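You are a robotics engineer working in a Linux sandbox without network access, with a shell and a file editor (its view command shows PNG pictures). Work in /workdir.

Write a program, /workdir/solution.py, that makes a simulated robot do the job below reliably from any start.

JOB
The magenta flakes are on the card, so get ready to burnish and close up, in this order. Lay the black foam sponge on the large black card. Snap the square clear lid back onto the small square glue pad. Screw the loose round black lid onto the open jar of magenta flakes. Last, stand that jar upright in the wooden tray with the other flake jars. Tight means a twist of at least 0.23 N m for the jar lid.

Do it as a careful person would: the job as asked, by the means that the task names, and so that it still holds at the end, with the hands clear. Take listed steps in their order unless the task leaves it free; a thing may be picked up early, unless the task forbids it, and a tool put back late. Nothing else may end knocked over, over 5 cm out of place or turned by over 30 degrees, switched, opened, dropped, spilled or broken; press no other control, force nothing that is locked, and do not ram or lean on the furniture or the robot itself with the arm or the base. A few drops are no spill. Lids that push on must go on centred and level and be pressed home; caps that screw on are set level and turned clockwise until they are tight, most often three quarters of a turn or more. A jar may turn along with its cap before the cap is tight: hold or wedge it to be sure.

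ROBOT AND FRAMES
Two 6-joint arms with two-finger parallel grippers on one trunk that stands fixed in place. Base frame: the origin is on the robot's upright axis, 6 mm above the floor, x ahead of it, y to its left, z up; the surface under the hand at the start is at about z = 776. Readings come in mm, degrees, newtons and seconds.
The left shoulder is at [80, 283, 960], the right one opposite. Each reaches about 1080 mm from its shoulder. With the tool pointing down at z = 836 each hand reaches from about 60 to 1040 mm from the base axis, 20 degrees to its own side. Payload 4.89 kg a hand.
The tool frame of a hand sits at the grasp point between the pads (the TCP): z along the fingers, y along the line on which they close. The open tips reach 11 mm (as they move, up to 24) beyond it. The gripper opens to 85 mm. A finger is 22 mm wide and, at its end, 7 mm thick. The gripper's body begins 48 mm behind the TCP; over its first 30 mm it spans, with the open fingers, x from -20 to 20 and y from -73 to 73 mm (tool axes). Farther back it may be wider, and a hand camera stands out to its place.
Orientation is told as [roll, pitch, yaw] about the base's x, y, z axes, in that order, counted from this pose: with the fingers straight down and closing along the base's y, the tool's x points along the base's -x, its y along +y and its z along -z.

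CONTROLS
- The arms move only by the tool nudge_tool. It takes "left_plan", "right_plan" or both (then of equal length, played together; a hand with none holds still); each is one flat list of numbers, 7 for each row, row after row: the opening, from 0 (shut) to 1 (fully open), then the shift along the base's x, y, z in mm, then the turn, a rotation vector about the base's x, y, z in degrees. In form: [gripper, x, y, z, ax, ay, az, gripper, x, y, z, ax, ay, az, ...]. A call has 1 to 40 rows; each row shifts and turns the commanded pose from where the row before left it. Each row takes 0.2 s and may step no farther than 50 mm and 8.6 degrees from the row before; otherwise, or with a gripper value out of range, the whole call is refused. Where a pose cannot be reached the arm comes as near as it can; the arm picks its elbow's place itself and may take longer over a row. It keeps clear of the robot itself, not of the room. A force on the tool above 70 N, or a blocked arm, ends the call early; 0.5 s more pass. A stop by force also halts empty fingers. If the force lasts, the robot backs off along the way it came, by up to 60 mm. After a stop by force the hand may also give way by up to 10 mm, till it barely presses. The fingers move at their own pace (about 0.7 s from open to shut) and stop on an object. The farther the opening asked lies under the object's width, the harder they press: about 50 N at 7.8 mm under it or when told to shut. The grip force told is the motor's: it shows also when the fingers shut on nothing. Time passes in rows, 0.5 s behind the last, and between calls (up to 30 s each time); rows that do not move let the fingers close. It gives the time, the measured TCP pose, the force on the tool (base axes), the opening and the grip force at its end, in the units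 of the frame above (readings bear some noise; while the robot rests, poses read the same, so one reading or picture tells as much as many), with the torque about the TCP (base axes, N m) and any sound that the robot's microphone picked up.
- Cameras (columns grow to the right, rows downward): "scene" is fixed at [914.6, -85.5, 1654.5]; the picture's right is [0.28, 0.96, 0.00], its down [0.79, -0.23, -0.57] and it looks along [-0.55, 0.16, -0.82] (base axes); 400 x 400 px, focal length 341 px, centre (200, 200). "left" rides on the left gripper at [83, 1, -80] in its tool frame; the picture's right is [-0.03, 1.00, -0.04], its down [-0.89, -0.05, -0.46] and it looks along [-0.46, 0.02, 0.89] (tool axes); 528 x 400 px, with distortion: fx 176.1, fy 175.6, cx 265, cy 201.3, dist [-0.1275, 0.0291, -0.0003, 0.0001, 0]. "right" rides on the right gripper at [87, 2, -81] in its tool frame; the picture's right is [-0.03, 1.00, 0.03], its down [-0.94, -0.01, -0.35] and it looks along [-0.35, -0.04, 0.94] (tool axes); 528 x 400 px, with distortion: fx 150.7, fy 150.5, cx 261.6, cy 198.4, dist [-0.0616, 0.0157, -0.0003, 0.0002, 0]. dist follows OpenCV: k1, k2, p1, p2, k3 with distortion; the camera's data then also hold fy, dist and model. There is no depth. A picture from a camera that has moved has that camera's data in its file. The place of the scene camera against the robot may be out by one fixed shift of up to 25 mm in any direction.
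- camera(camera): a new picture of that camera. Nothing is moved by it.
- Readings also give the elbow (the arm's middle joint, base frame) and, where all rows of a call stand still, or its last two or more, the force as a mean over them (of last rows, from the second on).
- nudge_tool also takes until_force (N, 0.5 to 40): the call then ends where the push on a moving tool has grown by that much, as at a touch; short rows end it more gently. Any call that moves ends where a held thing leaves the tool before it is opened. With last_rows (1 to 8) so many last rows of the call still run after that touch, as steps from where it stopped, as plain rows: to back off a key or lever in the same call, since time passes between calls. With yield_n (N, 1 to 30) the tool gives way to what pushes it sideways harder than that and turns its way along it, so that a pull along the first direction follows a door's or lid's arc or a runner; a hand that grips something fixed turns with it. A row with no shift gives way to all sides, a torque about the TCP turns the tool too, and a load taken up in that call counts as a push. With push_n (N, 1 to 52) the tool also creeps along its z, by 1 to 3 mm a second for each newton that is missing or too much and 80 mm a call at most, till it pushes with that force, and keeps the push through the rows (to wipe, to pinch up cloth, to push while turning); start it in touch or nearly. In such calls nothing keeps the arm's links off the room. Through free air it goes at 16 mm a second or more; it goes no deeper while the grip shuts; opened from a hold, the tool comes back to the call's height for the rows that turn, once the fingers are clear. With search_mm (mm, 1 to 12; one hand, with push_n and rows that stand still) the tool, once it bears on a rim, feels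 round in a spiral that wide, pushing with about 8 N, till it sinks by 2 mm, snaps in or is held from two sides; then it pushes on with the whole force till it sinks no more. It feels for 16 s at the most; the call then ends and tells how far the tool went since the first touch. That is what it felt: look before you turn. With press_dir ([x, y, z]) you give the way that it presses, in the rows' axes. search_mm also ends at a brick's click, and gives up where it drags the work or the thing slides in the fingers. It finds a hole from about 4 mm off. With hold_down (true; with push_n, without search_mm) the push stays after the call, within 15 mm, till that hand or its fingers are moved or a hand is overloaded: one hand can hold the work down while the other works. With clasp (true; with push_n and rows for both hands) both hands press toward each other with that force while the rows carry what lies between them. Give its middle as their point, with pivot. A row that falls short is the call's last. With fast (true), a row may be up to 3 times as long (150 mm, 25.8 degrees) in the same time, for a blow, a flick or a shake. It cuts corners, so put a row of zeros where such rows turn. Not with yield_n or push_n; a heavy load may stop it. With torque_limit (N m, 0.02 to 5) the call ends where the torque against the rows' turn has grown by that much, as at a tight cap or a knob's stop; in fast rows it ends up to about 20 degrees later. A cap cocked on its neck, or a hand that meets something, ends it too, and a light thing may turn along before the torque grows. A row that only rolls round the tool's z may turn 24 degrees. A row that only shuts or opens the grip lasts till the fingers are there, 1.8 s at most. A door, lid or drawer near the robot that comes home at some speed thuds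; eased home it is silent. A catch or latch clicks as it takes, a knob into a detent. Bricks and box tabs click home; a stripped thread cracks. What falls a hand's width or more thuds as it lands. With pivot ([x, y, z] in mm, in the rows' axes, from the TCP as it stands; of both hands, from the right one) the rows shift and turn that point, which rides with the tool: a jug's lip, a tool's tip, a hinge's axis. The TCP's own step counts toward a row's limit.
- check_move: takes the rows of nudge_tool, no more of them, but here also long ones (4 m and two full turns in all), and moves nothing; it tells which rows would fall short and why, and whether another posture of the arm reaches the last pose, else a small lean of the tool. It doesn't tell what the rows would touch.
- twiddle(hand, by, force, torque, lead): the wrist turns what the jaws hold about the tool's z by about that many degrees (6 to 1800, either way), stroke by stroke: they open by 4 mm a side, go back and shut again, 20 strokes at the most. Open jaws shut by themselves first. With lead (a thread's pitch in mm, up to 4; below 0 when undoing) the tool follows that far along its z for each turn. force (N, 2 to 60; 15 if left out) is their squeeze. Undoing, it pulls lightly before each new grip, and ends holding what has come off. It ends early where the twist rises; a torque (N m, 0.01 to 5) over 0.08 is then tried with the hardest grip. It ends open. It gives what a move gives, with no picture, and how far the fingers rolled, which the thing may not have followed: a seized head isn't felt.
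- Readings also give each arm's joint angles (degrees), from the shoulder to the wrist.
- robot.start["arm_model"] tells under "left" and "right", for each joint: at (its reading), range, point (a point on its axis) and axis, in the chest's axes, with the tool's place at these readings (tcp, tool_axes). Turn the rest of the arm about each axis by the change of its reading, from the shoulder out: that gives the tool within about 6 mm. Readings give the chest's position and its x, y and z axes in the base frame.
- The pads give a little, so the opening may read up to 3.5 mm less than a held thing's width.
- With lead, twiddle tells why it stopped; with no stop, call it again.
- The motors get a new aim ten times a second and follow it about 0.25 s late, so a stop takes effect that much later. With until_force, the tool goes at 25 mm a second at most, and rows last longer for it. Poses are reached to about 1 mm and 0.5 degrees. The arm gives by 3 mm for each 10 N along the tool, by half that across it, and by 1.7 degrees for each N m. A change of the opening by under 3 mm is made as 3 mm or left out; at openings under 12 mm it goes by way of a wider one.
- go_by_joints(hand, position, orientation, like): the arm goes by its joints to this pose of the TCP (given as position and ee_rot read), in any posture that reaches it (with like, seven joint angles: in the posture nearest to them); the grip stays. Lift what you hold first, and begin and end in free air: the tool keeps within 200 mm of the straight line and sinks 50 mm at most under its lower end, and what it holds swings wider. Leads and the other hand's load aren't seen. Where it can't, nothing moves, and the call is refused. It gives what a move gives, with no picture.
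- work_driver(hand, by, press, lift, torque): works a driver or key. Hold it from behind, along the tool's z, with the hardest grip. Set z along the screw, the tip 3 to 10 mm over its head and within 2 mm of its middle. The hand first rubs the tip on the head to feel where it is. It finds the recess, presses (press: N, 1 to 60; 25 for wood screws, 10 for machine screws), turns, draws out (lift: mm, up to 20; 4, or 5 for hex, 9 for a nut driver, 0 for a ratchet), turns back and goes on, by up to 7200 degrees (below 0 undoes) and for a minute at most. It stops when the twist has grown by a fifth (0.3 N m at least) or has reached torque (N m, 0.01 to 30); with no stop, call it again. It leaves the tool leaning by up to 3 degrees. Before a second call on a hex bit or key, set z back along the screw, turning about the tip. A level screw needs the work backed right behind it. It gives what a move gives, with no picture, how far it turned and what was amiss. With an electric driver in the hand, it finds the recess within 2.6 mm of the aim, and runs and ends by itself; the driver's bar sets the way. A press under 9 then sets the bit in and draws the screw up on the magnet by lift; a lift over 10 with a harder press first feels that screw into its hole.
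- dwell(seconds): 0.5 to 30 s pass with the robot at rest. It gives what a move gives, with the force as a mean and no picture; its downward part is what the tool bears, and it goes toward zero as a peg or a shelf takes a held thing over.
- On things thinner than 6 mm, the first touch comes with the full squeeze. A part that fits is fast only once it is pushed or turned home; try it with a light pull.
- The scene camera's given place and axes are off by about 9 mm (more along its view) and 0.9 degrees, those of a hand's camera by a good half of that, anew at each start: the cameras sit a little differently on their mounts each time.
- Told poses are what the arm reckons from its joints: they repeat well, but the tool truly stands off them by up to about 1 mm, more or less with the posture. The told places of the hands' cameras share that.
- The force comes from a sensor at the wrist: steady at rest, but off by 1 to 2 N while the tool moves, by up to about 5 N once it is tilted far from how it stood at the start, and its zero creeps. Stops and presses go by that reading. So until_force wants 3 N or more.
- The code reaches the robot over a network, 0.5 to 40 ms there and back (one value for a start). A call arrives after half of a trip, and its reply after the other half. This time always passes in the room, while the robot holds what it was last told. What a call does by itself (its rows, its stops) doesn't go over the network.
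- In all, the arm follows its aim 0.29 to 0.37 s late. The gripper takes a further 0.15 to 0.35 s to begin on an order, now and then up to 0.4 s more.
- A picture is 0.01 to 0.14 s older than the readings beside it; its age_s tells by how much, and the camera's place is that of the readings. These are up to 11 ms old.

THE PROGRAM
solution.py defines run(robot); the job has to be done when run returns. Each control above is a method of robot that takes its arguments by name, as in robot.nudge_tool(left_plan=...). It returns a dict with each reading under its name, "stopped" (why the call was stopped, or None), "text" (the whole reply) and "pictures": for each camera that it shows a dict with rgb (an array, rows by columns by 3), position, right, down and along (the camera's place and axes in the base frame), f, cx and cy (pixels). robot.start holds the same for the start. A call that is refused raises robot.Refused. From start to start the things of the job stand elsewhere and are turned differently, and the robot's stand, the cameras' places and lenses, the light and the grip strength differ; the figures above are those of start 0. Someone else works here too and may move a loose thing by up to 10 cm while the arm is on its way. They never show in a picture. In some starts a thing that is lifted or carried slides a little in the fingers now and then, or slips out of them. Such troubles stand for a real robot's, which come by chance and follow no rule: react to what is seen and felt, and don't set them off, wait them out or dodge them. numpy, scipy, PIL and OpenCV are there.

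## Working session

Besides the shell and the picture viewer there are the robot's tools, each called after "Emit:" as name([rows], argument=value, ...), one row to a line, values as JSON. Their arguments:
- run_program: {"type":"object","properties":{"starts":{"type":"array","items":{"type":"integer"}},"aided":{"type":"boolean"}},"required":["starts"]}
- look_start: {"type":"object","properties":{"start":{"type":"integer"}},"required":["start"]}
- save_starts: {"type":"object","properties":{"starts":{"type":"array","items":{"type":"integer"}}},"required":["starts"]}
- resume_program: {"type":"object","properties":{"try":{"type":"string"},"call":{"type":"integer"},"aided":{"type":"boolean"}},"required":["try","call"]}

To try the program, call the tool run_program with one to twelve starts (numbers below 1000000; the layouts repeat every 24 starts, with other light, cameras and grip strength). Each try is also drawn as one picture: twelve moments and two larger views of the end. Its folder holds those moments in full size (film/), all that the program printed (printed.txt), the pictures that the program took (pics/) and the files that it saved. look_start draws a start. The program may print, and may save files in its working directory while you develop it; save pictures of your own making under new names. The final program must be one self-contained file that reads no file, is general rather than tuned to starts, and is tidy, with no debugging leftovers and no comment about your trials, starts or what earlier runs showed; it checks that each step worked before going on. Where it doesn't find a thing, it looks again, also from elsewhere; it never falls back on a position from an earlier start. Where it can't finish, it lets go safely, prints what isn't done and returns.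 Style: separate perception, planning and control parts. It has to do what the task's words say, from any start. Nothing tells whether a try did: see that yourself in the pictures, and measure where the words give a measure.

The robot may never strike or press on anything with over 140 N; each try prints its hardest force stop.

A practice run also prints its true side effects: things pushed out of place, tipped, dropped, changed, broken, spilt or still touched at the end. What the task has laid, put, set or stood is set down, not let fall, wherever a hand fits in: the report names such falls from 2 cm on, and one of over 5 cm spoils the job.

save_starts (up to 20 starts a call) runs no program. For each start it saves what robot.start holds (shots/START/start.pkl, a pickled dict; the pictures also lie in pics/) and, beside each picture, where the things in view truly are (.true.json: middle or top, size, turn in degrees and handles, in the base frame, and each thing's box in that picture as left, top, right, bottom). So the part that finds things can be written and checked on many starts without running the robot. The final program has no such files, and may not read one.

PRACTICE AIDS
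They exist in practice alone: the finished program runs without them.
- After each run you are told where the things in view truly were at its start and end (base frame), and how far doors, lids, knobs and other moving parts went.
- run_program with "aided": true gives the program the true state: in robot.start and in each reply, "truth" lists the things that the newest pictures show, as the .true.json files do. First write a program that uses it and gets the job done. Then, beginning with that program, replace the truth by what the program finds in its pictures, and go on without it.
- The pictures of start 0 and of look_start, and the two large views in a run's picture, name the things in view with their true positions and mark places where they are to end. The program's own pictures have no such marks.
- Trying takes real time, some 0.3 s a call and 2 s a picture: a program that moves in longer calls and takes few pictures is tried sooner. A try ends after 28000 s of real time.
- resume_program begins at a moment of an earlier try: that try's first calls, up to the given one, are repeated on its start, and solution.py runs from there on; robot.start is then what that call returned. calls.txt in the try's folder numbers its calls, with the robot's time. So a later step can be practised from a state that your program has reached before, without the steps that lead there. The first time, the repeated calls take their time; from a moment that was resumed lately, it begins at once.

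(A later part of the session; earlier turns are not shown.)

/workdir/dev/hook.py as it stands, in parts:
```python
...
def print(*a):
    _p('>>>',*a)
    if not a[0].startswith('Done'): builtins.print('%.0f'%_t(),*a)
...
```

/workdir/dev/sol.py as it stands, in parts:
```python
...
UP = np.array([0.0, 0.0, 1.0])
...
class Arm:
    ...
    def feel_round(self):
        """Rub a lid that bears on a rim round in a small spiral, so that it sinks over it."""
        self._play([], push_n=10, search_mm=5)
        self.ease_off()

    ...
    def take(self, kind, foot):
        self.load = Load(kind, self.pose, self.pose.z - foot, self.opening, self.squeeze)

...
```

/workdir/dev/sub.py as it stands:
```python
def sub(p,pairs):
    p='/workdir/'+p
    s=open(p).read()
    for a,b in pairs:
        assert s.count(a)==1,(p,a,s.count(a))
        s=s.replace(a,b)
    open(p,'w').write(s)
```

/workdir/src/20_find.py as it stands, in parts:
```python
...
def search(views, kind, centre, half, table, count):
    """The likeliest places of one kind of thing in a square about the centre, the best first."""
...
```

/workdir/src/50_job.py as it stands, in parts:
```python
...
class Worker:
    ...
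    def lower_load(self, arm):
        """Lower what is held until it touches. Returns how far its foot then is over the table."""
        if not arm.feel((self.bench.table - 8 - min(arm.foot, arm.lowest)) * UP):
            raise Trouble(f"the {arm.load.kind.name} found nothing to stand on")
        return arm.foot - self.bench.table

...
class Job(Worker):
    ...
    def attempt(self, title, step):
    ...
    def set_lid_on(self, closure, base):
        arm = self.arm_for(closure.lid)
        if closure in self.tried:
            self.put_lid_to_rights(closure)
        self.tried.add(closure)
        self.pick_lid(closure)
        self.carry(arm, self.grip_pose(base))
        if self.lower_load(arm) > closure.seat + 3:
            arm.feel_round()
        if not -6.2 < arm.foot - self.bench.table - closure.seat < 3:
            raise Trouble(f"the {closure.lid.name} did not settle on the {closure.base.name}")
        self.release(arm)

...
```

```bash
cd /workdir/runs; echo == 45; awk '($1>221 && $1<229) || ($1>260 && $1<281) || ($1>286 && $1<410)' 031_start45/debug.txt | grep -v -E " way |search" | cut -c1-200; echo == 72; grep -E "stopped" 031_start72/debug.txt | grep -v until_force | cut -c1-330;  awk '$1>235 && $1<262' 031_start72/debug.txt | cut -c1-200; grep -i -E "stop|force" 031_start72/calls.txt | head
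```

```text
== 45
 222.5   play right 3 {}  | P([ 409.8 -295.7  821.7] 13.5 [-0.1 -0.2]) F[ 0.6 -0.8 -0.1] tw0.01 w34.8 sq31.7  TRUE [411.0, -295.0, 802.0] y-77.0 t0 [796.0, 809.0]
 224.3   play right 4 {}  | P([ 474.2 -304.4  820.9] 1.8 [ 0.4 -0.2]) F[ 0.1 -0.8  0.3] tw-0.00 w34.8 sq31.6  TRUE [475.0, -304.0, 802.0] y-88.0 t1 [795.0, 808.0]
 225.6   play right 1 {}  | P([ 474.8 -305.3  820.9] 1.8 [-0.3  0.1]) F[-0.1 -1.1 -0.2] tw0.02 w34.8 sq32.0  TRUE [476.0, -305.0, 802.0] y-88.0 t0 [795.0, 808.0]
 226.8   play right 1 {}  | P([ 474.5 -304.4  821.1] 1.3 [0.2 0.3]) F[ 0.6 -0.7 -0.3] tw0.00 w34.8 sq31.9  TRUE [475.0, -304.0, 802.0] y-89.0 t1 [795.0, 808.0]
 260.3   play right 1 {'push_n': 52.0}  | P([ 474.4 -304.   816. ] 1.0 [-0.6  0.6]) F[-5.  -2.6 51.8] tw-0.01 w0.0 sq45.0  
 286.6 take right clear lid 773.10 -> None | P([ 473.2 -304.4  804.7] 1.0 [-0.2 -0.5]) F[ 0.3 -0.6  0.4] tw-0.00 w35.2 sq31.5  TRUE [487.0, -304.0, 786.0] y-89.0 t0 [780.0, 793.0]
 286.6 >>> Trouble while trying to snap the clear lid onto the glue pad: the lid did not snap on.
 288.1   play right 2 {}  | P([ 473.3 -304.3  826.9] 1.0 [-0.2 -0.5]) F[ 0.1 -0.5 -0.7] tw-0.00 w35.2 sq31.6  TRUE [487.0, -304.0, 809.0] y-89.0 t0 [802.0, 815.0]
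 289.6   play right 2 {}  | P([ 462.6 -269.3  827. ] 1.0 [-0.2 -0.5]) F[ 0.4 -1.   0.3] tw-0.00 w35.2 sq31.4  TRUE [476.0, -269.0, 809.0] y-89.0 t0 [802.0, 815.0]
 291.0   play right 2 {}  | P([ 451.6 -232.5  826.3] 1.0 [-0.2 -0.5]) F[ 0.  -1.5 -0.4] tw-0.00 w35.2 sq32.7  TRUE [465.0, -232.0, 808.0] y-89.0 t0 [802.0, 814.0]
 292.3   play right 1 {}  | P([ 451.8 -232.5  827. ] 1.0 [-0.2 -0.5]) F[-0.4 -1.  -0.1] tw-0.01 w35.2 sq31.8  TRUE [465.0, -232.0, 809.0] y-89.0 t0 [803.0, 815.0]
 293.5   play right 1 {}  | P([ 452.  -233.5  826. ] 1.0 [-0.2 -0.5]) F[-0.7 -1.2 -0.3] tw0.01 w35.2 sq32.0  TRUE [465.0, -233.0, 808.0] y-89.0 t0 [802.0, 814.0]
 297.4   play right 15 {'until_force': 4.0} stopped in row 17  | P([ 452.4 -233.4  797.8] 1.0 [-0.2 -0.5]) F[ 0.1 -0.6  0.1] tw0.02 w35.2 sq31.6  TRUE [466.0, -233.0, 779.0] y-89.0 t0 [773.0, 786.0]
 297.4 lower_load  right -> -6.90 
 319.1 locate  glue pad -> [<glue pad [ 486.8 -304.4] y2.1 s0.992 q0.94>,V2] TRUE [487.0, -304.0, 781.0] y-178.0 t0 [773.0, 788.0]
 327.4 locate  clear lid -> [<clear lid [ 465.7 -233.2] y0.5 s1.004 q0.66>,V2] TRUE [466.0, -233.0, 779.0] y-89.0 t0 [773.0, 786.0]
 341.5   play right 33 {'until_force': 4.0} stopped in row 17  | P([ 465.4 -233.2  809.7] 0.7 [0.1 0.4]) F[ 0.7 -1.7  0.2] tw0.00 w0.0 sq34.2  
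 341.5 touch  right P([ 465.7 -233.2  793.1] 0.5 [0. 0.]) 40 -> 11.68 
 353.6 locate  clear lid -> [<clear lid [ 467.2 -233.3] y0.0 s1.007 q0.69>,V2] TRUE [467.0, -233.0, 779.0] y-89.0 t0 [773.0, 786.0]
 368.3   play right 33 {'until_force': 4.0} stopped in row 22  | P([ 467.1 -233.7  794.5] -0.4 [ 0.1 -0.1]) F[ 0.7 -0.9  0.8] tw0.02 w49.1 sq0.0  
 368.3 touch  right P([ 467.2 -233.3  793.1] 0.0 [0. 0.]) 40 -> -0.23 
 374.1 take right clear lid 772.87 -> None | P([ 467.2 -233.4  799.6] 0.1 [-0.3 -0.3]) F[ 0.6 -1.5  3.4] tw0.01 w34.8 sq31.2  TRUE [467.0, -233.0, 779.0] y-90.0 t0 [773.0, 786.0]
 375.6   play right 2 {}  | P([ 466.5 -233.6  821.4] 0.1 [-0.3 -0.3]) F[ 0.9 -1.2 -0.4] tw-0.00 w34.8 sq32.0  TRUE [467.0, -234.0, 801.0] y-90.0 t0 [795.0, 807.0]
 377.0   play right 2 {}  | P([ 477.5 -268.6  821.3] 1.0 [-0.1  0.2]) F[ 0.3 -1.   0. ] tw0.01 w34.8 sq32.0  TRUE [477.0, -268.0, 801.0] y-89.0 t0 [795.0, 808.0]
 378.5   play right 2 {}  | P([ 486.8 -304.5  822.7] 2.1 [-0.1 -0. ]) F[ 0.3 -0.9 -0.1] tw0.01 w34.8 sq31.7  TRUE [487.0, -304.0, 802.0] y-88.0 t0 [796.0, 809.0]
 379.7   play right 1 {}  | P([ 486.8 -304.4  821.5] 2.1 [0. 0.]) F[ 0.6 -1.1  0.1] tw0.01 w34.8 sq31.4  TRUE [487.0, -304.0, 801.0] y-88.0 t0 [795.0, 808.0]
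 382.7   play right 15 {'until_force': 4.0} stopped in row 12  | P([ 487.1 -304.4  801.5] 2.1 [0. 0.]) F[ 0.6 -1.   0.2] tw0.01 w34.8 sq31.4  TRUE [487.0, -304.0, 786.0] y-88.0 t0 [780.0, 793.0]
 382.7 lower_load  right -> 1.67 
 396.4 locate  covered glue pad -> [<covered glue pad [ 486.7 -304.4] y2.0 s0.989 q0.85>,V2] TRUE [487.0, -304.0, 781.0] y-178.0 t0 [773.0, 788.0]
 408.8   play right 32 {'until_force': 4.0} stopped in row 12  | P([ 486.9 -304.6  816.6] 2.2 [ 0.  -0.1]) F[ 0.7 -1.   1.5] tw0.02 w0.0 sq45.0  
 408.8 touch  right P([ 486.7 -304.4  793.1] 2.0 [0. 0.]) 38.70 -> 18.64 
== 72
 256.2   play right 1 {'push_n': 38} stopped in row 3 ( | P([ 311.7 -192.1  815.2] 53.4 [0.1 0.2]) F[-0.3  0.3  2.8] tw-0.00 w0.0 sq45.2 snap 
 380.1   play left 8 {'push_n': 25, 'torque_limit': 0.25} stopped in row 10  | P([367.4 173.1 816. ] -47.2 [-0.  -0.3]) F[-0.5 -0.3  2.2] tw0.01 w42.0 sq53.8  TRUE [367.0, 173.0, 787.0] y134.0 t0 [773.0, 801.0]
 244.6 search V2 [ 310.5 -191.5] -> [<covered glue pad [ 311.4 -192. ] y51.4 s1.000 q0.93>]
 244.6 locate  covered glue pad -> [<covered glue pad [ 311.4 -192.1] y-36.8 s0.989 q0.93>,V2] TRUE [312.0, -192.0, 781.0] y54.0 t0 [773.0, 788.0]
 254.5   play right 32 {'until_force': 4.0} stopped in row 13  | P([ 311.3 -191.9  816.4] 53.5 [0.2 0.2]) F[0.5 0.5 0.9] tw0.01 w0.0 sq45.1  
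 254.5 touch  right P([ 311.4 -192.1  793.2] 53.2 [0. 0.]) 38.70 -> 18.34 
 256.2   play right 1 {'push_n': 38} stopped in row 3 ( | P([ 311.7 -192.1  815.2] 53.4 [0.1 0.2]) F[-0.3  0.3  2.8] tw-0.00 w0.0 sq45.2 snap 
 257.6 >>> Done: snap the clear lid onto the glue pad.
```

```bash
cd /workdir/runs; python - <<'E'
import re,glob
for f in sorted(glob.glob('02[1267]_*/debug.txt')+glob.glob('031_*/debug.txt')):
    out=[];on=False
    for l in open(f):
        if 'take right clear lid' in l: on=True
        if 'Done: snap' in l: break
        if not on: continue
        if m:=re.search(r'lower_load .*-> (\S+)',l): out.append('L'+m[1])
        if m:=re.search(r'touch .*38.70 -> (\S+)',l): out.append('T'+m[1])
        if m:=re.search(r"push_n': ([\d.]+)\}.*F\[(.*?)\].*sq[\d.]+ (\w*)",l): out.append('P%s%s'%(m[1],m[3][:1]))
        if 'search_mm' in l: out.append('feel')
    print(f[:3],f.split('start')[1].split('/')[0],' '.join(out),end=' | ')
E
```

```text
021 10 L6.71 T18.45 P30 P42s | 021 11 L9.23 feel T18.12 | 021 12 L7.17 T18.92 P30 P42 P52s | 021 13 T14.30 | 021 14 L6.89 T18.65 P30 P42s | 021 17 L9.16 feel T17.97 | 021 18 L6.08 T17.45 | 021 19 L6.49 T18.59 P30s | 021 3 L7.09 T18.75 P30s | 021 5 L9.06 feel T17.65 | 021 8 L6.42 T18.68 P30 P42s | 021 9 L6.51 T17.78 | 022 24 L0.30 L6.34 T18.43 P38s | 022 25 L14.80 feel L0.00 L14.97 feel L0.17 L15.17 feel L15.07 feel L0.07 L14.99 feel L-0.01 | 022 26 L15.10 feel L-0.10 L14.97 feel L0.07 L14.89 feel L-0.01 L14.98 feel L0.08 L14.89 feel L-0.21 | 022 28 L15.13 feel L-0.27 L14.94 feel L-0.06 L15.04 feel L0.04 L14.98 feel L0.08 L15.14 feel L0.24 | 022 30 L7.04 T18.65 P38s | 022 31 L6.45 T18.63 P38s | 022 37  | 022 39 L14.95 feel L-0.15 L15.32 feel L0.12 L14.62 feel L-0.18 L15.32 feel L0.02 L15.00 feel L0.00 | 026 48 L6.74 T18.57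 P38s | 026 49 L7.21 T18.87 P38s | 026 50 L6.70 T18.58 P38s | 026 51 L6.23 T17.60 P38 | 026 52 L6.89 T18.65 P38s | 026 53 L7.21 T18.99 P38s | 026 54 L6.95 T18.74 P38s | 026 55 L8.83 T18.02 P38 | 026 56 L7.31 T18.78 P38s | 026 57 L6.72 T18.74 P38s | 026 58 L6.63 T18.38 P38s | 026 59 L7.05 T18.74 P38s | 027 51 L6.68 T17.34 P38 | 027 60 L6.91 T18.55 P38s | 027 61 L6.51 T17.76 P38 | 027 62 L8.82 T18.63 P38s | 027 63 L6.35 T18.70 P38s | 027 64 L6.82 T18.76 P38s | 027 65 L7.21 T19.22 P38 P52s | 027 66 L8.90 T18.87 P38s | 027 67 L6.91 T18.83 P38s | 027 75 L6.74 T18.57 P38s | 031 107 L6.55 T18.65 P38s | 031 20 L7.13 T18.84 P38s | 031 44 L7.15 T19.21 P38s | 031 45 L8.67 T20.12 P38 P52 P52.0 L-6.90 L1.67 T18.64 P38s | 031 46 L6.81 T18.48 P38 | 031 47 L7.20 T18.87 P38s | 031 72 L8.18 T18.34 P38s | 031 73 L6.86 T18.59 P38s | 031 74 L9.24 T18.85 P38s | 031 80 L6.91 T18.76 P38s | 
```

```bash
cd /workdir && python - <<'E'
import sys; sys.path.insert(0,'dev')
from sub import sub
sub('src/50_job.py',[("        if self.lower_load(arm) > closure.seat + 3:\n","        if self.lower_load(arm) > closure.seat + 1.2:\n")])
E
cat > dev/probe.py <<'E'


def _main(job):
    job.attempt('look',job.get_bearings)
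    job.attempt('snap',job.snap_pad_lid)
    builtins.print('\n'.join(l[:190] for l in _OUT if any(k in l for k in('lower_load','push_n','38.70'))))
E
dev/build.sh hook probe
```

```text
1563 solution.py
```

Emit:
run_program(starts=[45,55,62,66,72,74], aided=true)

```text
start 45: the program ran to its end; ended at 227 s after 126 calls; force stops 0; side effects: none; picture: runs/032_start45/film.png
truly, at the start (base frame, mm): burnishing sponge middle [736.0, 318.0, 789.0]; large black card middle [617.0, 18.0, 776.0], its own corners [[489.0, 143.0, 776.0], [532.0, -140.0, 776.0], [745.0, -107.0, 776.0], [703.0, 175.0, 776.0]], 100% lying open; mini stamp pad middle [474.0, -304.0, 781.0], turned -178.0 degrees; magenta flake jar middle [315.0, -89.0, 787.0], turned -110.0 degrees; wooden jar tray top [263.0, 316.0, 777.0], turned 96.0 degrees; glue pen middle [598.0, -238.0, 781.0], turned -91.0 degrees; pen cap middle [647.0, -239.0, 782.0], turned -91.0 degrees; pad lid middle [396.0, -243.0, 779.0], turned -65.0 degrees; blister tray middle [729.0, 315.0, 784.0], turned -74.0 degrees; ring stamp middle [582.0, 373.0, 798.0], turned -91.0 degrees; paper sheet middle [645.0, 50.0, 776.0], its own corners [[515.0, 170.0, 776.0], [561.0, -106.0, 776.0], [774.0, -70.0, 779.0], [728.0, 205.0, 776.0]], 100% lying open; paper sheet middle [636.0, 50.0, 775.0], its own corners [[506.0, 170.0, 775.0], [552.0, -106.0, 775.0], [765.0, -70.0, 775.0], [719.0, 205.0, 775.0]], 100% lying open; star stamp middle [667.0, 440.0, 798.0], turned -31.0 degrees; box dust tab middle [836.0, 318.0, 791.0], turned to 0.0 degrees (shut 95.0, open 0.0); jar lid middle [373.0, -11.0, 779.0], turned -86.0 degrees; window box lid middle [912.0, 71.0, 863.0], turned to -0.0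 degrees (shut 0.0, open 170.0)
truly, at the end (base frame, mm): burnishing sponge middle [736.0, 318.0, 789.0]; large black card middle [617.0, 18.0, 776.0], its own corners [[489.0, 143.0, 776.0], [532.0, -140.0, 776.0], [745.0, -107.0, 776.0], [703.0, 175.0, 776.0]], 100% lying open; mini stamp pad middle [472.0, -301.0, 781.0], turned -179.0 degrees; magenta flake jar middle [315.0, -89.0, 787.0], turned -110.0 degrees; wooden jar tray top [263.0, 316.0, 777.0], turned 96.0 degrees; pad lid middle [472.0, -301.0, 785.0], turned -88.0 degrees; glue pen middle [598.0, -238.0, 781.0], turned -91.0 degrees; pen cap middle [647.0, -239.0, 782.0], turned -91.0 degrees; heart stamp middle [564.0, 458.0, 798.0], turned -80.0 degrees; soft mop brush middle [488.0, 428.0, 781.0], turned -165.0 degrees; card blank middle [625.0, -540.0, 773.0], its own corners [[545.0, -497.0, 773.0], [557.0, -601.0, 773.0], [704.0, -583.0, 773.0], [692.0, -479.0, 773.0]], 100% lying open; jar lid middle [373.0, -11.0, 779.0], turned -86.0 degrees; ring stamp middle [582.0, 373.0, 798.0], turned -91.0 degrees; small non-stick sheet middle [809.0, -250.0, 775.0], its own corners [[841.0, -159.0, 775.0], [714.0, -239.0, 775.0], [777.0, -340.0, 775.0], [905.0, -261.0, 775.0]], 100% lying open; star stamp middle [667.0, 440.0, 798.0], turned -31.0 degrees; wooden jar tray middle [263.0, 316.0, 782.0], turned 96.0 degrees
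truly, parts that move: box dust tab turns from 95 (shut) to 0 (open) degrees: 0 at the start, 0 to 0 on the way, 0 at the end; window box lid turns from 0 (shut) to 170 (open) degrees: -0 at the start, -0 to -0 on the way, -0 at the end; box flap turns from 0 (shut) to 150 (open) degrees: 88 at the start, 88 to 88 on the way, 88 at the end; kitchen scale tare button slides from 0 (shut) to 2 (open) mm: -0 at the start, -0 to -0 on the way, -0 at the end; dial turns from 0 (shut) to 355 (open) degrees: 0 at the start, 0 to 0 on the way, 0 at the end; heat tool switch slides from 0 (shut) to 14 (open) mm: 0 at the start, 0 to 0 on the way, 0 at the end; embosser lever turns from -14 (shut) to 1 (open) degrees: -14 at the start, -14 to -14 on the way, -14 at the end
 176.9 lower_load  right -> 8.15 
 194.1   play right 0 {'push_n': 10, 'search_mm': 5}  | P([ 472.6 -301.3  806.2] 2.2 [0.1 0.3]) F[-0.9 -1.8  6.4] tw-0.01 w34.8 sq31.3  TRUE [472.0, -301.0, 786.0] y-88.0 t0 [780.0, 793.0]
 221.3 touch  right P([ 471.3 -301.1  793.2] 1.1 [0. 0.]) 38.70 -> 18.52 
 222.5   play right 1 {'push_n': 38}  | P([ 471.7 -301.5  814.7] 0.8 [-0.5  0.3]) F[-8.2 -1.3 32.7] tw0.00 w0.0 sq44.8 snap

start 55: the program ran to its end; ended at 694 s after 526 calls; force stops 0; side effects: glue pad was pushed out of place; picture: runs/032_start55/film.png
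truly, at the start (base frame, mm): burnishing sponge middle [755.0, 283.0, 799.0]; large black card middle [633.0, -16.0, 786.0], its own corners [[507.0, 110.0, 786.0], [546.0, -173.0, 786.0], [760.0, -143.0, 787.0], [721.0, 140.0, 787.0]], 100% lying open; mini stamp pad middle [461.0, -354.0, 791.0], turned -133.0 degrees; magenta flake jar middle [262.0, 113.0, 797.0], turned 67.0 degrees; wooden jar tray top [335.0, 224.0, 788.0], turned 158.0 degrees; glue pen middle [612.0, -271.0, 792.0], turned -91.0 degrees; pen cap middle [660.0, -274.0, 792.0], turned -91.0 degrees; ring stamp middle [613.0, 375.0, 808.0], turned -33.0 degrees; jar lid middle [394.0, 230.0, 811.0], turned -169.0 degrees; blister tray middle [748.0, 280.0, 795.0], turned -75.0 degrees; star stamp middle [698.0, 367.0, 808.0], turned -57.0 degrees; green flake jar middle [394.0, 230.0, 801.0], turned -169.0 degrees; soft mop brush middle [509.0, 395.0, 791.0], turned -166.0 degrees; jar lid middle [374.0, 180.0, 811.0], turned 116.0 degrees; paper sheet middle [652.0, 15.0, 786.0], its own corners [[524.0, 137.0, 786.0], [567.0, -139.0, 786.0], [780.0, -106.0, 786.0], [737.0, 170.0, 786.0]], 100% lying open; paper sheet middle [661.0, 15.0, 786.0], its own corners [[533.0, 137.0, 786.0], [576.0, -139.0, 786.0], [789.0, -106.0, 789.0], [746.0, 170.0, 786.0]], 100% lying open
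truly, at the end (base frame, mm): burnishing sponge middle [755.0, 283.0, 799.0]; large black card middle [633.0, -16.0, 786.0], its own corners [[507.0, 110.0, 786.0], [546.0, -173.0, 786.0], [760.0, -143.0, 787.0], [721.0, 140.0, 787.0]], 100% lying open; mini stamp pad middle [424.0, -299.0, 791.0], turned -104.0 degrees; magenta flake jar middle [262.0, 113.0, 797.0], turned 67.0 degrees; wooden jar tray top [335.0, 224.0, 788.0], turned 158.0 degrees; pad lid middle [401.0, -306.0, 797.0], turned -63.0 degrees; glue pen middle [612.0, -271.0, 792.0], turned -91.0 degrees; pen cap middle [660.0, -274.0, 792.0], turned -91.0 degrees; small dish middle [564.0, 630.0, 798.0], turned -69.0 degrees; jar lid middle [604.0, 540.0, 807.0], turned -100.0 degrees; card blank middle [635.0, -574.0, 784.0], its own corners [[556.0, -530.0, 784.0], [567.0, -634.0, 784.0], [714.0, -618.0, 784.0], [703.0, -514.0, 784.0]], 100% lying open; empty jar middle [604.0, 540.0, 797.0], turned -100.0 degrees; soft mop brush middle [509.0, 395.0, 791.0], turned -166.0 degrees; dial middle [676.0, 719.0, 831.0], turned to 0.0 degrees (shut 0.0, open 355.0); kitchen timer middle [676.0, 719.0, 801.0], turned -76.0 degrees; ring stamp middle [613.0, 375.0, 808.0], turned -33.0 degrees
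truly, parts that move: window box lid turns from 0 (shut) to 170 (open) degrees: -0 at the start, -0 to -0 on the way, -0 at the end; box dust tab turns from 95 (shut) to 0 (open) degrees: 0 at the start, 0 to 0 on the way, 0 at the end; box flap turns from 0 (shut) to 150 (open) degrees: 88 at the start, 88 to 88 on the way, 88 at the end; kitchen scale tare button slides from 0 (shut) to 2 (open) mm: -0 at the start, -0 to -0 on the way, -0 at the end; dial turns from 0 (shut) to 355 (open) degrees: 0 at the start, 0 to 0 on the way, 0 at the end; heat tool switch slides from 0 (shut) to 14 (open) mm: 0 at the start, 0 to 0 on the way, 0 at the end
189 Trouble while trying to snap: the clear lid did not settle on the glue pad.
318 Trouble while trying to snap: the covered glue pad is not to be found.
408 Trouble while trying to snap: the covered glue pad is not to be found.
505 Trouble while trying to snap: the covered glue pad is not to be found.
604 Trouble while trying to snap: the covered glue pad is not to be found.
694 Trouble while trying to snap: the covered glue pad is not to be found.
 170.7 lower_load  right -> 22.20 
 187.9   play right 0 {'push_n': 10, 'search_mm': 5}  | P([ 459.9 -359.5  831.7] -42.3 [0. 0.]) F[1.  0.9 7.1] tw0.01 w34.9 sq41.2  TRUE [450.0, -350.0, 797.0] y-132.0 t27 [784.0, 810.0]
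 194.3 lower_load  right -> 21.90

start 62: the program ran to its end; ended at 227 s after 127 calls; force stops 0; side effects: none; picture: runs/032_start62/film.png
truly, at the start (base frame, mm): burnishing sponge middle [802.0, 286.0, 793.0]; large black card middle [673.0, -10.0, 780.0], its own corners [[549.0, 120.0, 780.0], [582.0, -164.0, 780.0], [796.0, -140.0, 781.0], [764.0, 144.0, 780.0]], 100% lying open; mini stamp pad middle [336.0, -330.0, 785.0], turned -130.0 degrees; magenta flake jar middle [461.0, 225.0, 791.0], turned 98.0 degrees; wooden jar tray top [423.0, 447.0, 781.0], turned -1.0 degrees; ring stamp middle [636.0, 357.0, 802.0], turned -48.0 degrees; heart stamp middle [709.0, 435.0, 802.0], turned -54.0 degrees; blister tray middle [795.0, 283.0, 788.0], turned -76.0 degrees; star stamp middle [767.0, 491.0, 802.0], turned -81.0 degrees; soft mop brush middle [558.0, 405.0, 786.0], turned -168.0 degrees; jar lid middle [668.0, 530.0, 801.0], turned -38.0 degrees; empty jar middle [668.0, 530.0, 791.0], turned -38.0 degrees; box dust tab middle [900.0, 350.0, 795.0], turned to 0.0 degrees (shut 95.0, open 0.0); glue pen middle [645.0, -264.0, 786.0], turned -93.0 degrees; pen cap middle [693.0, -268.0, 786.0], turned -93.0 degrees; pad lid middle [440.0, -265.0, 784.0], turned -104.0 degrees
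truly, at the end (base frame, mm): burnishing sponge middle [802.0, 286.0, 793.0]; large black card middle [673.0, -10.0, 780.0], its own corners [[549.0, 120.0, 780.0], [582.0, -164.0, 780.0], [796.0, -140.0, 781.0], [764.0, 144.0, 780.0]], 100% lying open; mini stamp pad middle [330.0, -328.0, 785.0], turned -131.0 degrees; magenta flake jar middle [461.0, 225.0, 791.0], turned 98.0 degrees; wooden jar tray top [423.0, 447.0, 781.0], turned -1.0 degrees; pad lid middle [330.0, -328.0, 789.0], turned -130.0 degrees; jar lid middle [423.0, 474.0, 805.0], turned -18.0 degrees; jar lid middle [371.0, 475.0, 805.0], turned -43.0 degrees; jar lid middle [370.0, 421.0, 805.0], turned 32.0 degrees; wooden jar tray middle [423.0, 447.0, 786.0], turned -1.0 degrees; small dish middle [636.0, 636.0, 792.0], turned -65.0 degrees; jar lid middle [428.0, -30.0, 783.0], turned -88.0 degrees; glue pen middle [645.0, -264.0, 786.0], turned -93.0 degrees; jar lid middle [668.0, 530.0, 801.0], turned -38.0 degrees; soft mop brush middle [558.0, 405.0, 786.0], turned -168.0 degrees; pen cap middle [693.0, -268.0, 786.0], turned -93.0 degrees
truly, parts that move: box dust tab turns from 95 (shut) to 0 (open) degrees: 0 at the start, 0 to 0 on the way, 0 at the end; box flap turns from 0 (shut) to 150 (open) degrees: 88 at the start, 88 to 88 on the way, 88 at the end; window box lid turns from 0 (shut) to 170 (open) degrees: -0 at the start, -0 to -0 on the way, -0 at the end; kitchen scale tare button slides from 0 (shut) to 2 (open) mm: -0 at the start, -0 to -0 on the way, -0 at the end; heat tool switch slides from 0 (shut) to 14 (open) mm: 0 at the start, 0 to 0 on the way, 0 at the end; dial turns from 0 (shut) to 355 (open) degrees: 0 at the start, 0 to 0 on the way, 0 at the end
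 176.5 lower_load  right -> 8.44 
 193.7   play right 0 {'push_n': 10, 'search_mm': 5}  | P([ 331.2 -328.2  808.1] -39.7 [ 0.1 -0.1]) F[ 1.  -1.4  8.2] tw-0.00 w34.8 sq19.7  TRUE [331.0, -329.0, 791.0] y-130.0 t0 [784.0, 797
 220.9 touch  right P([ 330.  -327.2  797. ] -40.7 [0. 0.]) 38.70 -> 18.80 
 222.1   play right 1 {'push_n': 38}  | P([ 330.5 -327.6  819. ] -40.5 [-0.1 -0.4]) F[-4.3 -1.3 34.8] tw0.01 w0.0 sq24.0 snap

start 66: the program ran to its end; ended at 215 s after 126 calls; force stops 0; side effects: none; picture: runs/032_start66/film.png
truly, at the start (base frame, mm): burnishing sponge middle [772.0, 398.0, 791.0]; large black card middle [665.0, 93.0, 778.0], its own corners [[532.0, 214.0, 778.0], [585.0, -67.0, 778.0], [797.0, -27.0, 778.0], [744.0, 254.0, 778.0]], 100% lying open; mini stamp pad middle [358.0, -213.0, 783.0], turned 129.0 degrees; magenta flake jar middle [439.0, 154.0, 789.0], turned -144.0 degrees; wooden jar tray top [387.0, 379.0, 779.0], turned 162.0 degrees; ring stamp middle [607.0, 422.0, 799.0], turned -39.0 degrees; soft mop brush middle [520.0, 498.0, 783.0], turned -164.0 degrees; jar lid middle [445.0, 388.0, 802.0], turned -165.0 degrees; heart stamp middle [609.0, 583.0, 799.0], turned -74.0 degrees; jar lid middle [428.0, 337.0, 802.0], turned 120.0 degrees; gold flake jar middle [428.0, 337.0, 793.0], turned 120.0 degrees; blister tray middle [765.0, 395.0, 786.0], turned -72.0 degrees; star stamp middle [737.0, 566.0, 799.0], turned -94.0 degrees; jar lid middle [379.0, 353.0, 802.0], turned 145.0 degrees; wooden jar tray middle [387.0, 379.0, 784.0], turned 162.0 degrees; glue pen middle [655.0, -162.0, 783.0], turned -89.0 degrees
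truly, at the end (base frame, mm): burnishing sponge middle [772.0, 398.0, 791.0]; large black card middle [665.0, 93.0, 778.0], its own corners [[532.0, 214.0, 778.0], [585.0, -67.0, 778.0], [797.0, -27.0, 778.0], [744.0, 254.0, 778.0]], 100% lying open; mini stamp pad middle [358.0, -212.0, 783.0], turned 128.0 degrees; magenta flake jar middle [439.0, 154.0, 789.0], turned -144.0 degrees; wooden jar tray top [387.0, 379.0, 779.0], turned 162.0 degrees; pad lid middle [358.0, -212.0, 787.0], turned -51.0 degrees; soft mop brush middle [520.0, 498.0, 783.0], turned -164.0 degrees; heart stamp middle [609.0, 583.0, 799.0], turned -74.0 degrees; jar lid middle [445.0, 388.0, 802.0], turned -165.0 degrees; jar lid middle [422.0, 56.0, 781.0], turned -84.0 degrees; jar lid middle [619.0, 649.0, 798.0], turned -120.0 degrees; small dish middle [565.0, 736.0, 790.0], turned -129.0 degrees; wooden jar tray middle [387.0, 379.0, 784.0], turned 162.0 degrees; jar lid middle [379.0, 353.0, 802.0], turned 145.0 degrees; glue pen middle [655.0, -162.0, 783.0], turned -89.0 degrees; jar lid middle [428.0, 337.0, 802.0], turned 120.0 degrees
truly, parts that move: window box lid turns from 0 (shut) to 170 (open) degrees: -0 at the start, -0 to -0 on the way, -0 at the end; box dust tab turns from 95 (shut) to 0 (open) degrees: 0 at the start, 0 to 0 on the way, 0 at the end; box flap turns from 0 (shut) to 150 (open) degrees: 88 at the start, 88 to 88 on the way, 88 at the end; dial turns from 0 (shut) to 355 (open) degrees: 0 at the start, 0 to 0 on the way, 0 at the end; heat tool switch slides from 0 (shut) to 14 (open) mm: 0 at the start, 0 to 0 on the way, 0 at the end; embosser lever turns from -14 (shut) to 1 (open) degrees: -14 at the start, -14 to -14 on the way, -14 at the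 end
 180.5 lower_load  right -> 8.98 
 182.8   play right 0 {'push_n': 10, 'search_mm': 5} stopped in row 2 ( | P([ 358.2 -212.3  808.1] 39.3 [-0.1 -0.1]) F[0.3 0.4 1.1] tw0.02 w34.7 sq30.7 snap TRUE [358.0, -213.0, 787.0] y-51.
 209.1 touch  right P([ 357.7 -212.5  795.1] 37.8 [0. 0.]) 38.70 -> 17.78 
 210.3   play right 1 {'push_n': 38}  | P([ 358.3 -212.5  817. ] 37.5 [ 0.2 -0.4]) F[-4.2  0.4 34.2] tw0.03 w0.0 sq41.3

start 72: the program ran to its end; ended at 209 s after 124 calls; force stops 1, the hardest at 70 N; side effects: none; picture: runs/032_start72/film.png
truly, at the start (base frame, mm): burnishing sponge middle [742.0, 281.0, 789.0]; large black card middle [610.0, -14.0, 776.0], its own corners [[487.0, 117.0, 776.0], [517.0, -167.0, 776.0], [732.0, -145.0, 777.0], [702.0, 140.0, 776.0]], 100% lying open; mini stamp pad middle [311.0, -191.0, 781.0], turned 52.0 degrees; magenta flake jar middle [365.0, 173.0, 787.0], turned 146.0 degrees; wooden jar tray top [311.0, 327.0, 777.0], turned -176.0 degrees; glue pen middle [579.0, -268.0, 782.0], turned -93.0 degrees; pen cap middle [627.0, -272.0, 782.0], turned -93.0 degrees; heart stamp middle [630.0, 373.0, 798.0], turned -110.0 degrees; star stamp middle [720.0, 476.0, 798.0], turned -137.0 degrees; ring stamp middle [544.0, 421.0, 798.0], turned -71.0 degrees; small non-stick sheet middle [789.0, -290.0, 776.0], its own corners [[825.0, -201.0, 776.0], [694.0, -274.0, 776.0], [753.0, -379.0, 776.0], [884.0, -306.0, 776.0]], 100% lying open; pad lid middle [374.0, -281.0, 780.0], turned -123.0 degrees; blister tray middle [734.0, 278.0, 784.0], turned -77.0 degrees; paper sheet middle [629.0, 17.0, 776.0], its own corners [[505.0, 143.0, 776.0], [539.0, -134.0, 776.0], [753.0, -109.0, 776.0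], [720.0, 169.0, 776.0]], 100% lying open; jar lid middle [619.0, 544.0, 797.0], turned -48.0 degrees; paper sheet middle [638.0, 17.0, 776.0], its own corners [[514.0, 143.0, 776.0], [548.0, -135.0, 776.0], [762.0, -109.0, 779.0], [729.0, 168.0, 776.0]], 100% lying open
truly, at the end (base frame, mm): burnishing sponge middle [742.0, 281.0, 789.0]; large black card middle [610.0, -14.0, 776.0], its own corners [[487.0, 117.0, 776.0], [517.0, -167.0, 776.0], [732.0, -145.0, 777.0], [702.0, 140.0, 776.0]], 100% lying open; mini stamp pad middle [312.0, -190.0, 781.0], turned 52.0 degrees; magenta flake jar middle [365.0, 173.0, 787.0], turned 146.0 degrees; wooden jar tray top [311.0, 327.0, 777.0], turned -176.0 degrees; pad lid middle [312.0, -190.0, 785.0], turned -38.0 degrees; jar lid middle [364.0, -31.0, 779.0], turned -89.0 degrees; glue pen middle [579.0, -268.0, 782.0], turned -93.0 degrees; ring stamp middle [544.0, 421.0, 798.0], turned -71.0 degrees; jar lid middle [361.0, 357.0, 801.0], turned -143.0 degrees; soft mop brush middle [497.0, 402.0, 781.0], turned -6.0 degrees; pen cap middle [627.0, -272.0, 782.0], turned -93.0 degrees; jar lid middle [364.0, 304.0, 801.0], turned 142.0 degrees; wooden jar tray middle [311.0, 327.0, 782.0], turned -176.0 degrees; jar lid middle [312.0, 300.0, 801.0], turned 167.0 degrees; heart stamp middle [630.0, 373.0, 798.0], turned -110.0 degrees
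truly, parts that move: box dust tab turns from 95 (shut) to 0 (open) degrees: 0 at the start, 0 to 0 on the way, 0 at the end; window box lid turns from 0 (shut) to 170 (open) degrees: -0 at the start, -0 to -0 on the way, -0 at the end; box flap turns from 0 (shut) to 150 (open) degrees: 88 at the start, 88 to 88 on the way, 88 at the end; kitchen scale tare button slides from 0 (shut) to 2 (open) mm: -0 at the start, -0 to -0 on the way, -0 at the end; dial turns from 0 (shut) to 355 (open) degrees: 0 at the start, 0 to 0 on the way, 0 at the end; heat tool switch slides from 0 (shut) to 14 (open) mm: 0 at the start, 0 to 0 on the way, 0 at the end
 180.1 lower_load  right -> 7.05 
 206.4 touch  right P([ 310.9 -190.7  793.1] 52.2 [0. 0.]) 38.70 -> 18.49 
 207.8   play right 1 {'push_n': 38} stopped in row 3 ( | P([ 311.8 -191.   815.2] 51.9 [0.4 0.2]) F[-0.6 -0.5  3.2] tw-0.01 w0.0 sq45.3 snap

start 74: the program ran to its end; ended at 308 s after 172 calls; force stops 1, the hardest at 70 N; side effects: none; picture: runs/032_start74/film.png
truly, at the start (base frame, mm): burnishing sponge middle [901.0, 171.0, 790.0]; large black card middle [772.0, -125.0, 777.0], its own corners [[649.0, 5.0, 777.0], [681.0, -279.0, 777.0], [895.0, -255.0, 777.0], [863.0, 29.0, 777.0]], 100% lying open; mini stamp pad middle [435.0, -264.0, 782.0], turned 168.0 degrees; magenta flake jar middle [448.0, 103.0, 788.0], turned 122.0 degrees; wooden jar tray top [423.0, 369.0, 778.0], turned -115.0 degrees; glue pen middle [744.0, -379.0, 783.0], turned -93.0 degrees; pen cap middle [792.0, -383.0, 783.0], turned -93.0 degrees; soft mop brush middle [656.0, 290.0, 782.0], turned -6.0 degrees; ring stamp middle [724.0, 223.0, 799.0], turned -25.0 degrees; jar lid middle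 [448.0, 358.0, 802.0], turned -132.0 degrees; pad lid middle [524.0, -374.0, 780.0], turned -30.0 degrees; jar lid middle [470.0, 405.0, 802.0], turned -157.0 degrees; wooden jar tray middle [423.0, 369.0, 783.0], turned -115.0 degrees; heart stamp middle [742.0, 343.0, 799.0], turned -124.0 degrees; jar lid middle [421.0, 428.0, 802.0], turned -82.0 degrees; jar lid middle [527.0, -144.0, 780.0], turned -88.0 degrees
truly, at the end (base frame, mm): burnishing sponge middle [901.0, 171.0, 790.0]; large black card middle [772.0, -125.0, 777.0], its own corners [[649.0, 5.0, 777.0], [681.0, -279.0, 777.0], [895.0, -255.0, 777.0], [863.0, 29.0, 777.0]], 100% lying open; mini stamp pad middle [436.0, -267.0, 782.0], turned 169.0 degrees; magenta flake jar middle [448.0, 103.0, 788.0], turned 122.0 degrees; wooden jar tray top [423.0, 369.0, 778.0], turned -115.0 degrees; pad lid middle [436.0, -267.0, 786.0], turned -12.0 degrees; jar lid middle [527.0, -144.0, 780.0], turned -88.0 degrees; jar lid middle [421.0, 428.0, 802.0], turned -82.0 degrees; jar lid middle [470.0, 405.0, 802.0], turned -157.0 degrees; jar lid middle [448.0, 358.0, 802.0], turned -132.0 degrees; wooden jar tray middle [423.0, 369.0, 783.0], turned -115.0 degrees; glue pen middle [744.0, -379.0, 783.0], turned -93.0 degrees; pen cap middle [792.0, -383.0, 783.0], turned -93.0 degrees; paper sheet middle [791.0, -94.0, 776.0], its own corners [[666.0, 31.0, 776.0], [702.0, -246.0, 776.0], [916.0, -219.0, 776.0], [881.0, 59.0, 776.0]], 100% lying open; paper sheet middle [800.0, -94.0, 777.0], its own corners [[676.0, 31.0, 777.0], [711.0, -247.0, 777.0], [925.0, -219.0, 780.0], [890.0, 58.0, 777.0]], 100% lying open; jar lid middle [777.0, 433.0, 798.0], turned -115.0 degrees
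truly, parts that move: box dust tab turns from 95 (shut) to 0 (open) degrees: -0 at the start, -0 to -0 on the way, -0 at the end; window box lid turns from 0 (shut) to 170 (open) degrees: -0 at the start, -0 to -0 on the way, -0 at the end; box flap turns from 0 (shut) to 150 (open) degrees: 88 at the start, 88 to 88 on the way, 88 at the end; kitchen scale tare button slides from 0 (shut) to 2 (open) mm: -0 at the start, -0 to -0 on the way, -0 at the end
176 Trouble while trying to snap: the clear lid has slipped out of the fingers.
 260.1 lower_load  right -> 8.78 
 277.4   play right 0 {'push_n': 10, 'search_mm': 5}  | P([ 437.2 -266.3  807.6] -11.8 [-0.7 -0.3]) F[3.1 1.  8.1] tw0.00 w34.7 sq28.6  TRUE [436.0, -267.0, 787.0] y-12.0 t1 [781.0, 794.0]
 305.4 touch  right P([ 436.3 -266.7  794.2] -11.2 [0. 0.]) 38.70 -> 18.93 
 307.0   play right 1 {'push_n': 38} stopped in row 3 ( | P([ 437.4 -266.6  816.7] -11.5 [ 0.  -0.4]) F[-0.5  0.5  2.5] tw-0.01 w0.0 sq26.9 snap
```

```bash
cd /workdir/runs; awk '$1>140 && $1<320' 032_start55/debug.txt | cut -c1-235; echo; awk '$1>160 && $1<262' 032_start74/debug.txt | grep -v search | cut -c1-235 | head -24
```

```text
 144.4 search V2 [ 394. -288.] -> [<clear lid [ 396.7 -294.3] y28.4 s1.000 q0.79>]
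 144.4 locate  clear lid -> [<clear lid [ 396.2 -294.6] y27.0 s1.003 q0.79>,V2] TRUE [396.0, -294.0, 790.0] y-63.0 t0 [784.0, 796.0]
 155.9   play right 33 {'until_force': 4.0} stopped in row 22  | P([ 396.4 -294.4  805. ] 26.8 [-0.1  0.2]) F[0.3 0.6 0.6] tw-0.00 w48.8 sq0.0  
 155.9 touch  right P([ 396.2 -294.6  803.3] 27.0 [0. 0.]) 40 -> 0.00 
 161.2 take right clear lid 783.34 -> None | P([ 396.9 -295.   809.9] 26.8 [-0.1 -0.5]) F[ 0.1  0.9 -0.5] tw0.00 w34.9 sq42.4  TRUE [396.0, -295.0, 790.0] y-63.0 t0 [784.0, 796.0]
 161.2 way   [ 396.9 -295.   809.9] [ 461.3 -353.8  827. ] clear lid -> [[ 429.1 -324.4],805.34] 
 162.6   play right 2 {}  | P([ 396.3 -294.7  831.9] 26.8 [-0.   0.1]) F[ 0.1  0.4 -0.5] tw-0.01 w34.9 sq42.0  TRUE [396.0, -295.0, 812.0] y-63.0 t1 [805.0, 818.0]
 164.6   play right 5 {}  | P([ 429.6 -324.3  832.1] -7.4 [-0.3 -0.1]) F[ 0.   0.6 -0.6] tw-0.01 w34.9 sq42.6  TRUE [429.0, -324.0, 812.0] y-98.0 t0 [806.0, 818.0]
 167.3   play right 5 {}  | P([ 461.  -353.6  832.1] -42.9 [0.2 0.1]) F[-0.3  0.6  0.2] tw0.01 w34.9 sq39.2  TRUE [451.0, -344.0, 797.0] y-133.0 t25 [784.0, 811.0]
 168.5   play right 1 {}  | P([ 460.9 -353.6  832.2] -42.4 [-0.1 -0.3]) F[ 0.3  0.7 -0.1] tw0.01 w34.9 sq39.5  TRUE [451.0, -344.0, 797.0] y-132.0 t26 [784.0, 811.0]
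 169.7   play right 1 {}  | P([ 461.9 -354.2  832.1] -42.4 [0.2 0.1]) F[ 0.   0.8 -0.2] tw0.02 w34.9 sq39.1  TRUE [451.0, -345.0, 797.0] y-132.0 t25 [784.0, 811.0]
 170.7   play right 16 {'until_force': 4.0} stopped in row 2 ( | P([ 461.9 -354.2  832.1] -42.4 [0.2 0.1]) F[0.2 0.8 0.3] tw0.02 w34.9 sq39.8  TRUE [451.0, -345.0, 797.0] y-132.0 t25 [784.0, 811.0]
 170.7 lower_load  right -> 22.20 
 187.9   play right 0 {'push_n': 10, 'search_mm': 5}  | P([ 459.9 -359.5  831.7] -42.3 [0. 0.]) F[1.  0.9 7.1] tw0.01 w34.9 sq41.2  TRUE [450.0, -350.0, 797.0] y-132.0 t27 [784.0, 810.0]
 189.1   play right 1 {}  | P([ 459.1 -358.9  831.6] -42.3 [-0.1 -0.1]) F[0.  0.6 2.8] tw0.01 w34.9 sq40.9  TRUE [449.0, -350.0, 797.0] y-132.0 t27 [784.0, 810.0]
 189.1 >>> Trouble while trying to snap: the clear lid did not settle on the glue pad.
 189.1 way   [ 459.1 -358.9  831.6] [ 412.8 -299.    23.7] clear lid -> [[ 435.9 -328.9],805.34] 
 191.2   play right 5 {}  | P([ 435.4 -328.8  831.7] -7.8 [-0.2 -0.4]) F[0.3 0.1 3.1] tw0.01 w34.9 sq40.7  TRUE [422.0, -327.0, 797.0] y-98.0 t27 [784.0, 810.0]
 193.2   play right 5 {}  | P([ 412.5 -299.2  831.8] 26.9 [-0.1 -0.4]) F[0.  0.6 3. ] tw0.01 w34.9 sq40.8  TRUE [400.0, -305.0, 797.0] y-63.0 t26 [784.0, 811.0]
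 194.3   play right 15 {'until_force': 4.0} stopped in row 3 ( | P([ 412.4 -299.1  831.8] 26.8 [-0.2 -0.3]) F[ 0.2  0.4 -0.2] tw0.01 w34.9 sq40.8  TRUE [400.0, -305.0, 797.0] y-63.0 t26 [784.0, 811.0]
 194.3 lower_load  right -> 21.90 
 207.3 search V2 [ 461.3 -353.8] -> [<glue pad [ 433.3 -332.3] y77.1 s1.000 q0.09>]
 220.1 candidates  V3 glue pad [ 461.3 -353.8] 170 -> [] 
 265.1 candidates  V16 black card [640.00,0.00] 530.00 -> [<black card [635.6 -16.4] y96.9 s1.000 q0.93>] 
 265.1 candidates  V16 glue pad [640.00,0.00] 530.00 -> [] 
 317.8 candidates  V16 black card [640.00,0.00] 530.00 -> [<black card [635.6 -16.4] y96.9 s1.000 q0.93>] 
 317.8 candidates  V16 covered glue pad [640.00,0.00] 530.00 -> [] 
 317.8 >>> Trouble while trying to snap: the covered glue pad is not to be found.

 167.6   play right 33 {'until_force': 4.0} stopped in row 22  | P([ 526.  -374.6  796.1] -30.1 [0.3 0.3]) F[0.1 0.1 1.2] tw0.01 w49.1 sq0.5  
 167.6 touch  right P([ 525.4 -374.6  794.2] -30.0 [0. 0.]) 40 -> 0.26 
 173.3 take right clear lid 774.42 -> None | P([ 526.  -374.7  800.3] -29.6 [0.3 0.3]) F[-0.1  0.   0.2] tw-0.01 w34.7 sq31.7  TRUE [524.0, -374.0, 781.0] y-30.0 t0 [774.0, 787.0]
 173.3 way   [ 526.  -374.7  800.3] [ 435.7 -263.9  817.8] clear lid -> [[ 494. -293.],796.15] 
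 174.9   play right 2 {}  | P([ 525.5 -374.4  822.4] -29.6 [0.3 0.3]) F[ 0.1  0.2 -1. ] tw-0.03 w34.7 sq31.9  TRUE [524.0, -374.0, 803.0] y-30.0 t0 [796.0, 809.0]
 176.4 LOST stopped in row 6 (right hand): the held thing left the tool; the commanded pose is now the measured one | P([ 494.  -294.   822.2] -20.8 [-0.2  0.2]) F[ 0.3 -0.1  0. ] tw-0.01 w29.5 sq0.0  TRUE [500.0, -336.0, 780.0] y-41.0
 176.4 MOVE FAIL right P([ 494. -293.  822.] -20.7 [0.1 0.1]) | P([ 494.  -294.   822.2] -20.8 [-0.2  0.2]) F[ 0.3 -0.1  0. ] tw-0.01 w29.5 sq0.0  [-0.9, 12.6, 0.0, 129.6, 142.1, 90.2, 19.9]
 176.4 >>> Trouble while trying to snap: the clear lid has slipped out of the fingers.
 190.6 spot_near V2 <clear lid [ 493.9 -294.1] y-20.8 s1.000 q0.00> 774.15 -> <clear lid [ 500.6 -334.4] y47.4 s1.000 q0.59> 
 199.5 locate  glue pad -> [<glue pad [ 435.8 -264.1] y-11.8 s0.993 q0.93>,V2] TRUE [435.0, -264.0, 782.0] y168.0 t0 [774.0, 789.0]
 208.0 locate  clear lid -> [<clear lid [ 500.9 -335.7] y-41.0 s1.008 q0.59>,V2] TRUE [500.0, -336.0, 780.0] y-41.0 t0 [774.0, 787.0]
 223.1   play right 33 {'until_force': 4.0} stopped in row 17  | P([ 501.1 -335.6  811.2] -40.7 [0.2 0.2]) F[ 0.2  0.4 -0.1] tw-0.01 w0.0 sq29.8  
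 223.1 touch  right P([ 500.9 -335.7  794.2] -41.0 [0. 0.]) 40 -> 12.15 
 234.4 locate  clear lid -> [<clear lid [ 502.  -336.2] y-40.9 s1.008 q0.60>,V2] TRUE [501.0, -336.0, 780.0] y-41.0 t0 [774.0, 787.0]
 247.4   play right 33 {'until_force': 4.0} stopped in row 23  | P([ 502.2 -336.1  795.9] -40.8 [-0.2  0.1]) F[ 0.  -0.1  0.8] tw-0.00 w49.1 sq0.0  
 247.4 touch  right P([ 502.  -336.2  794.2] -40.9 [0. 0.]) 40 -> 0.08 
 250.2 take right clear lid 774.23 -> None | P([ 502.  -336.1  801.2] -41.3 [-0.2  0.1]) F[-0.1  0.1 -0.2] tw-0.01 w34.7 sq28.5  TRUE [501.0, -336.0, 781.0] y-41.0 t0 [774.0, 787.0]
 250.2 way   [ 502.  -336.1  801.2] [ 435.8 -264.1  817.8] clear lid -> [[ 494. -293.],796.15] 
 251.7   play right 2 {}  | P([ 501.8 -336.   822.9] -41.3 [-0.2  0.1]) F[ 0.   0.2 -0.5] tw-0.03 w34.7 sq28.7  TRUE [501.0, -336.0, 802.0] y-41.0 t0 [796.0, 809.0]
 253.4   play right 3 {}  | P([ 493.7 -293.6  823.1] -26.4 [0.1 0. ]) F[ 0.1 -0.4  0.1] tw-0.01 w34.7 sq28.6  TRUE [493.0, -294.0, 802.0] y-26.0 t0 [796.0, 809.0]
 255.3   play right 4 {}  | P([ 436.1 -263.6  822.7] -11.7 [-0.   0.4]) F[ 0.1  0.1 -0.2] tw-0.01 w34.7 sq28.3  TRUE [435.0, -264.0, 802.0] y-12.0 t1 [796.0, 809.0]
 256.5   play right 1 {}  | P([ 436.1 -263.6  823.9] -11.7 [ 0.1 -0.1]) F[ 0.5  0.  -0.1] tw-0.02 w34.7 sq28.3  TRUE [435.0, -264.0, 803.0] y-12.0 t0 [797.0, 810.0]
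 257.8   play right 1 {}  | P([ 435.2 -264.5  822.7] -11.7 [ 0.1 -0.1]) F[0.4 0.4 0. ] tw-0.00 w34.7 sq28.4  TRUE [434.0, -265.0, 802.0] y-12.0 t0 [796.0, 809.0]
 260.1   play right 15 {'until_force': 4.0} stopped in row 9 ( | P([ 435.1 -264.6  809.9] -11.7 [-0.  -0.1]) F[0.  0.4 0.3] tw-0.01 w34.7 sq28.5  TRUE [434.0, -265.0, 789.0] y-12.0 t0 [783.0, 796.0]
```

```bash
cd /workdir && python - <<'E'
import sys; sys.path.insert(0,'dev')
from sub import sub
sub('src/50_job.py',[
('''        if self.lower_load(arm) > closure.seat + 1.2:
            arm.feel_round()
        if not -6.2 < arm.foot - self.bench.table - closure.seat < 3:
''','''        if closure.seat + 1.2 < self.lower_load(arm) < closure.base.height + 2:
            arm.feel_round()
        if not -6.2 < arm.foot - self.bench.table - closure.seat < 3:
            arm.take(closure.lid, self.bench.table)  # if it has tilted in the fingers, it may hang that low
'''),
("(self.bench.table - 8 - min(arm.foot, arm.lowest)) * UP","(self.bench.table - 8 - arm.lowest) * UP"),
])
E
cat > dev/probe.py <<'E'


def _main(job):
    job.attempt('look',job.get_bearings)
    builtins.print('OK' if job.attempt('snap',job.snap_pad_lid) else 'FAILED',[l.split()[-1] for l in _OUT if any(k in l for k in('lower_load','38.70'))])
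E
dev/build.sh hook probe
```

```text
1563 solution.py
```

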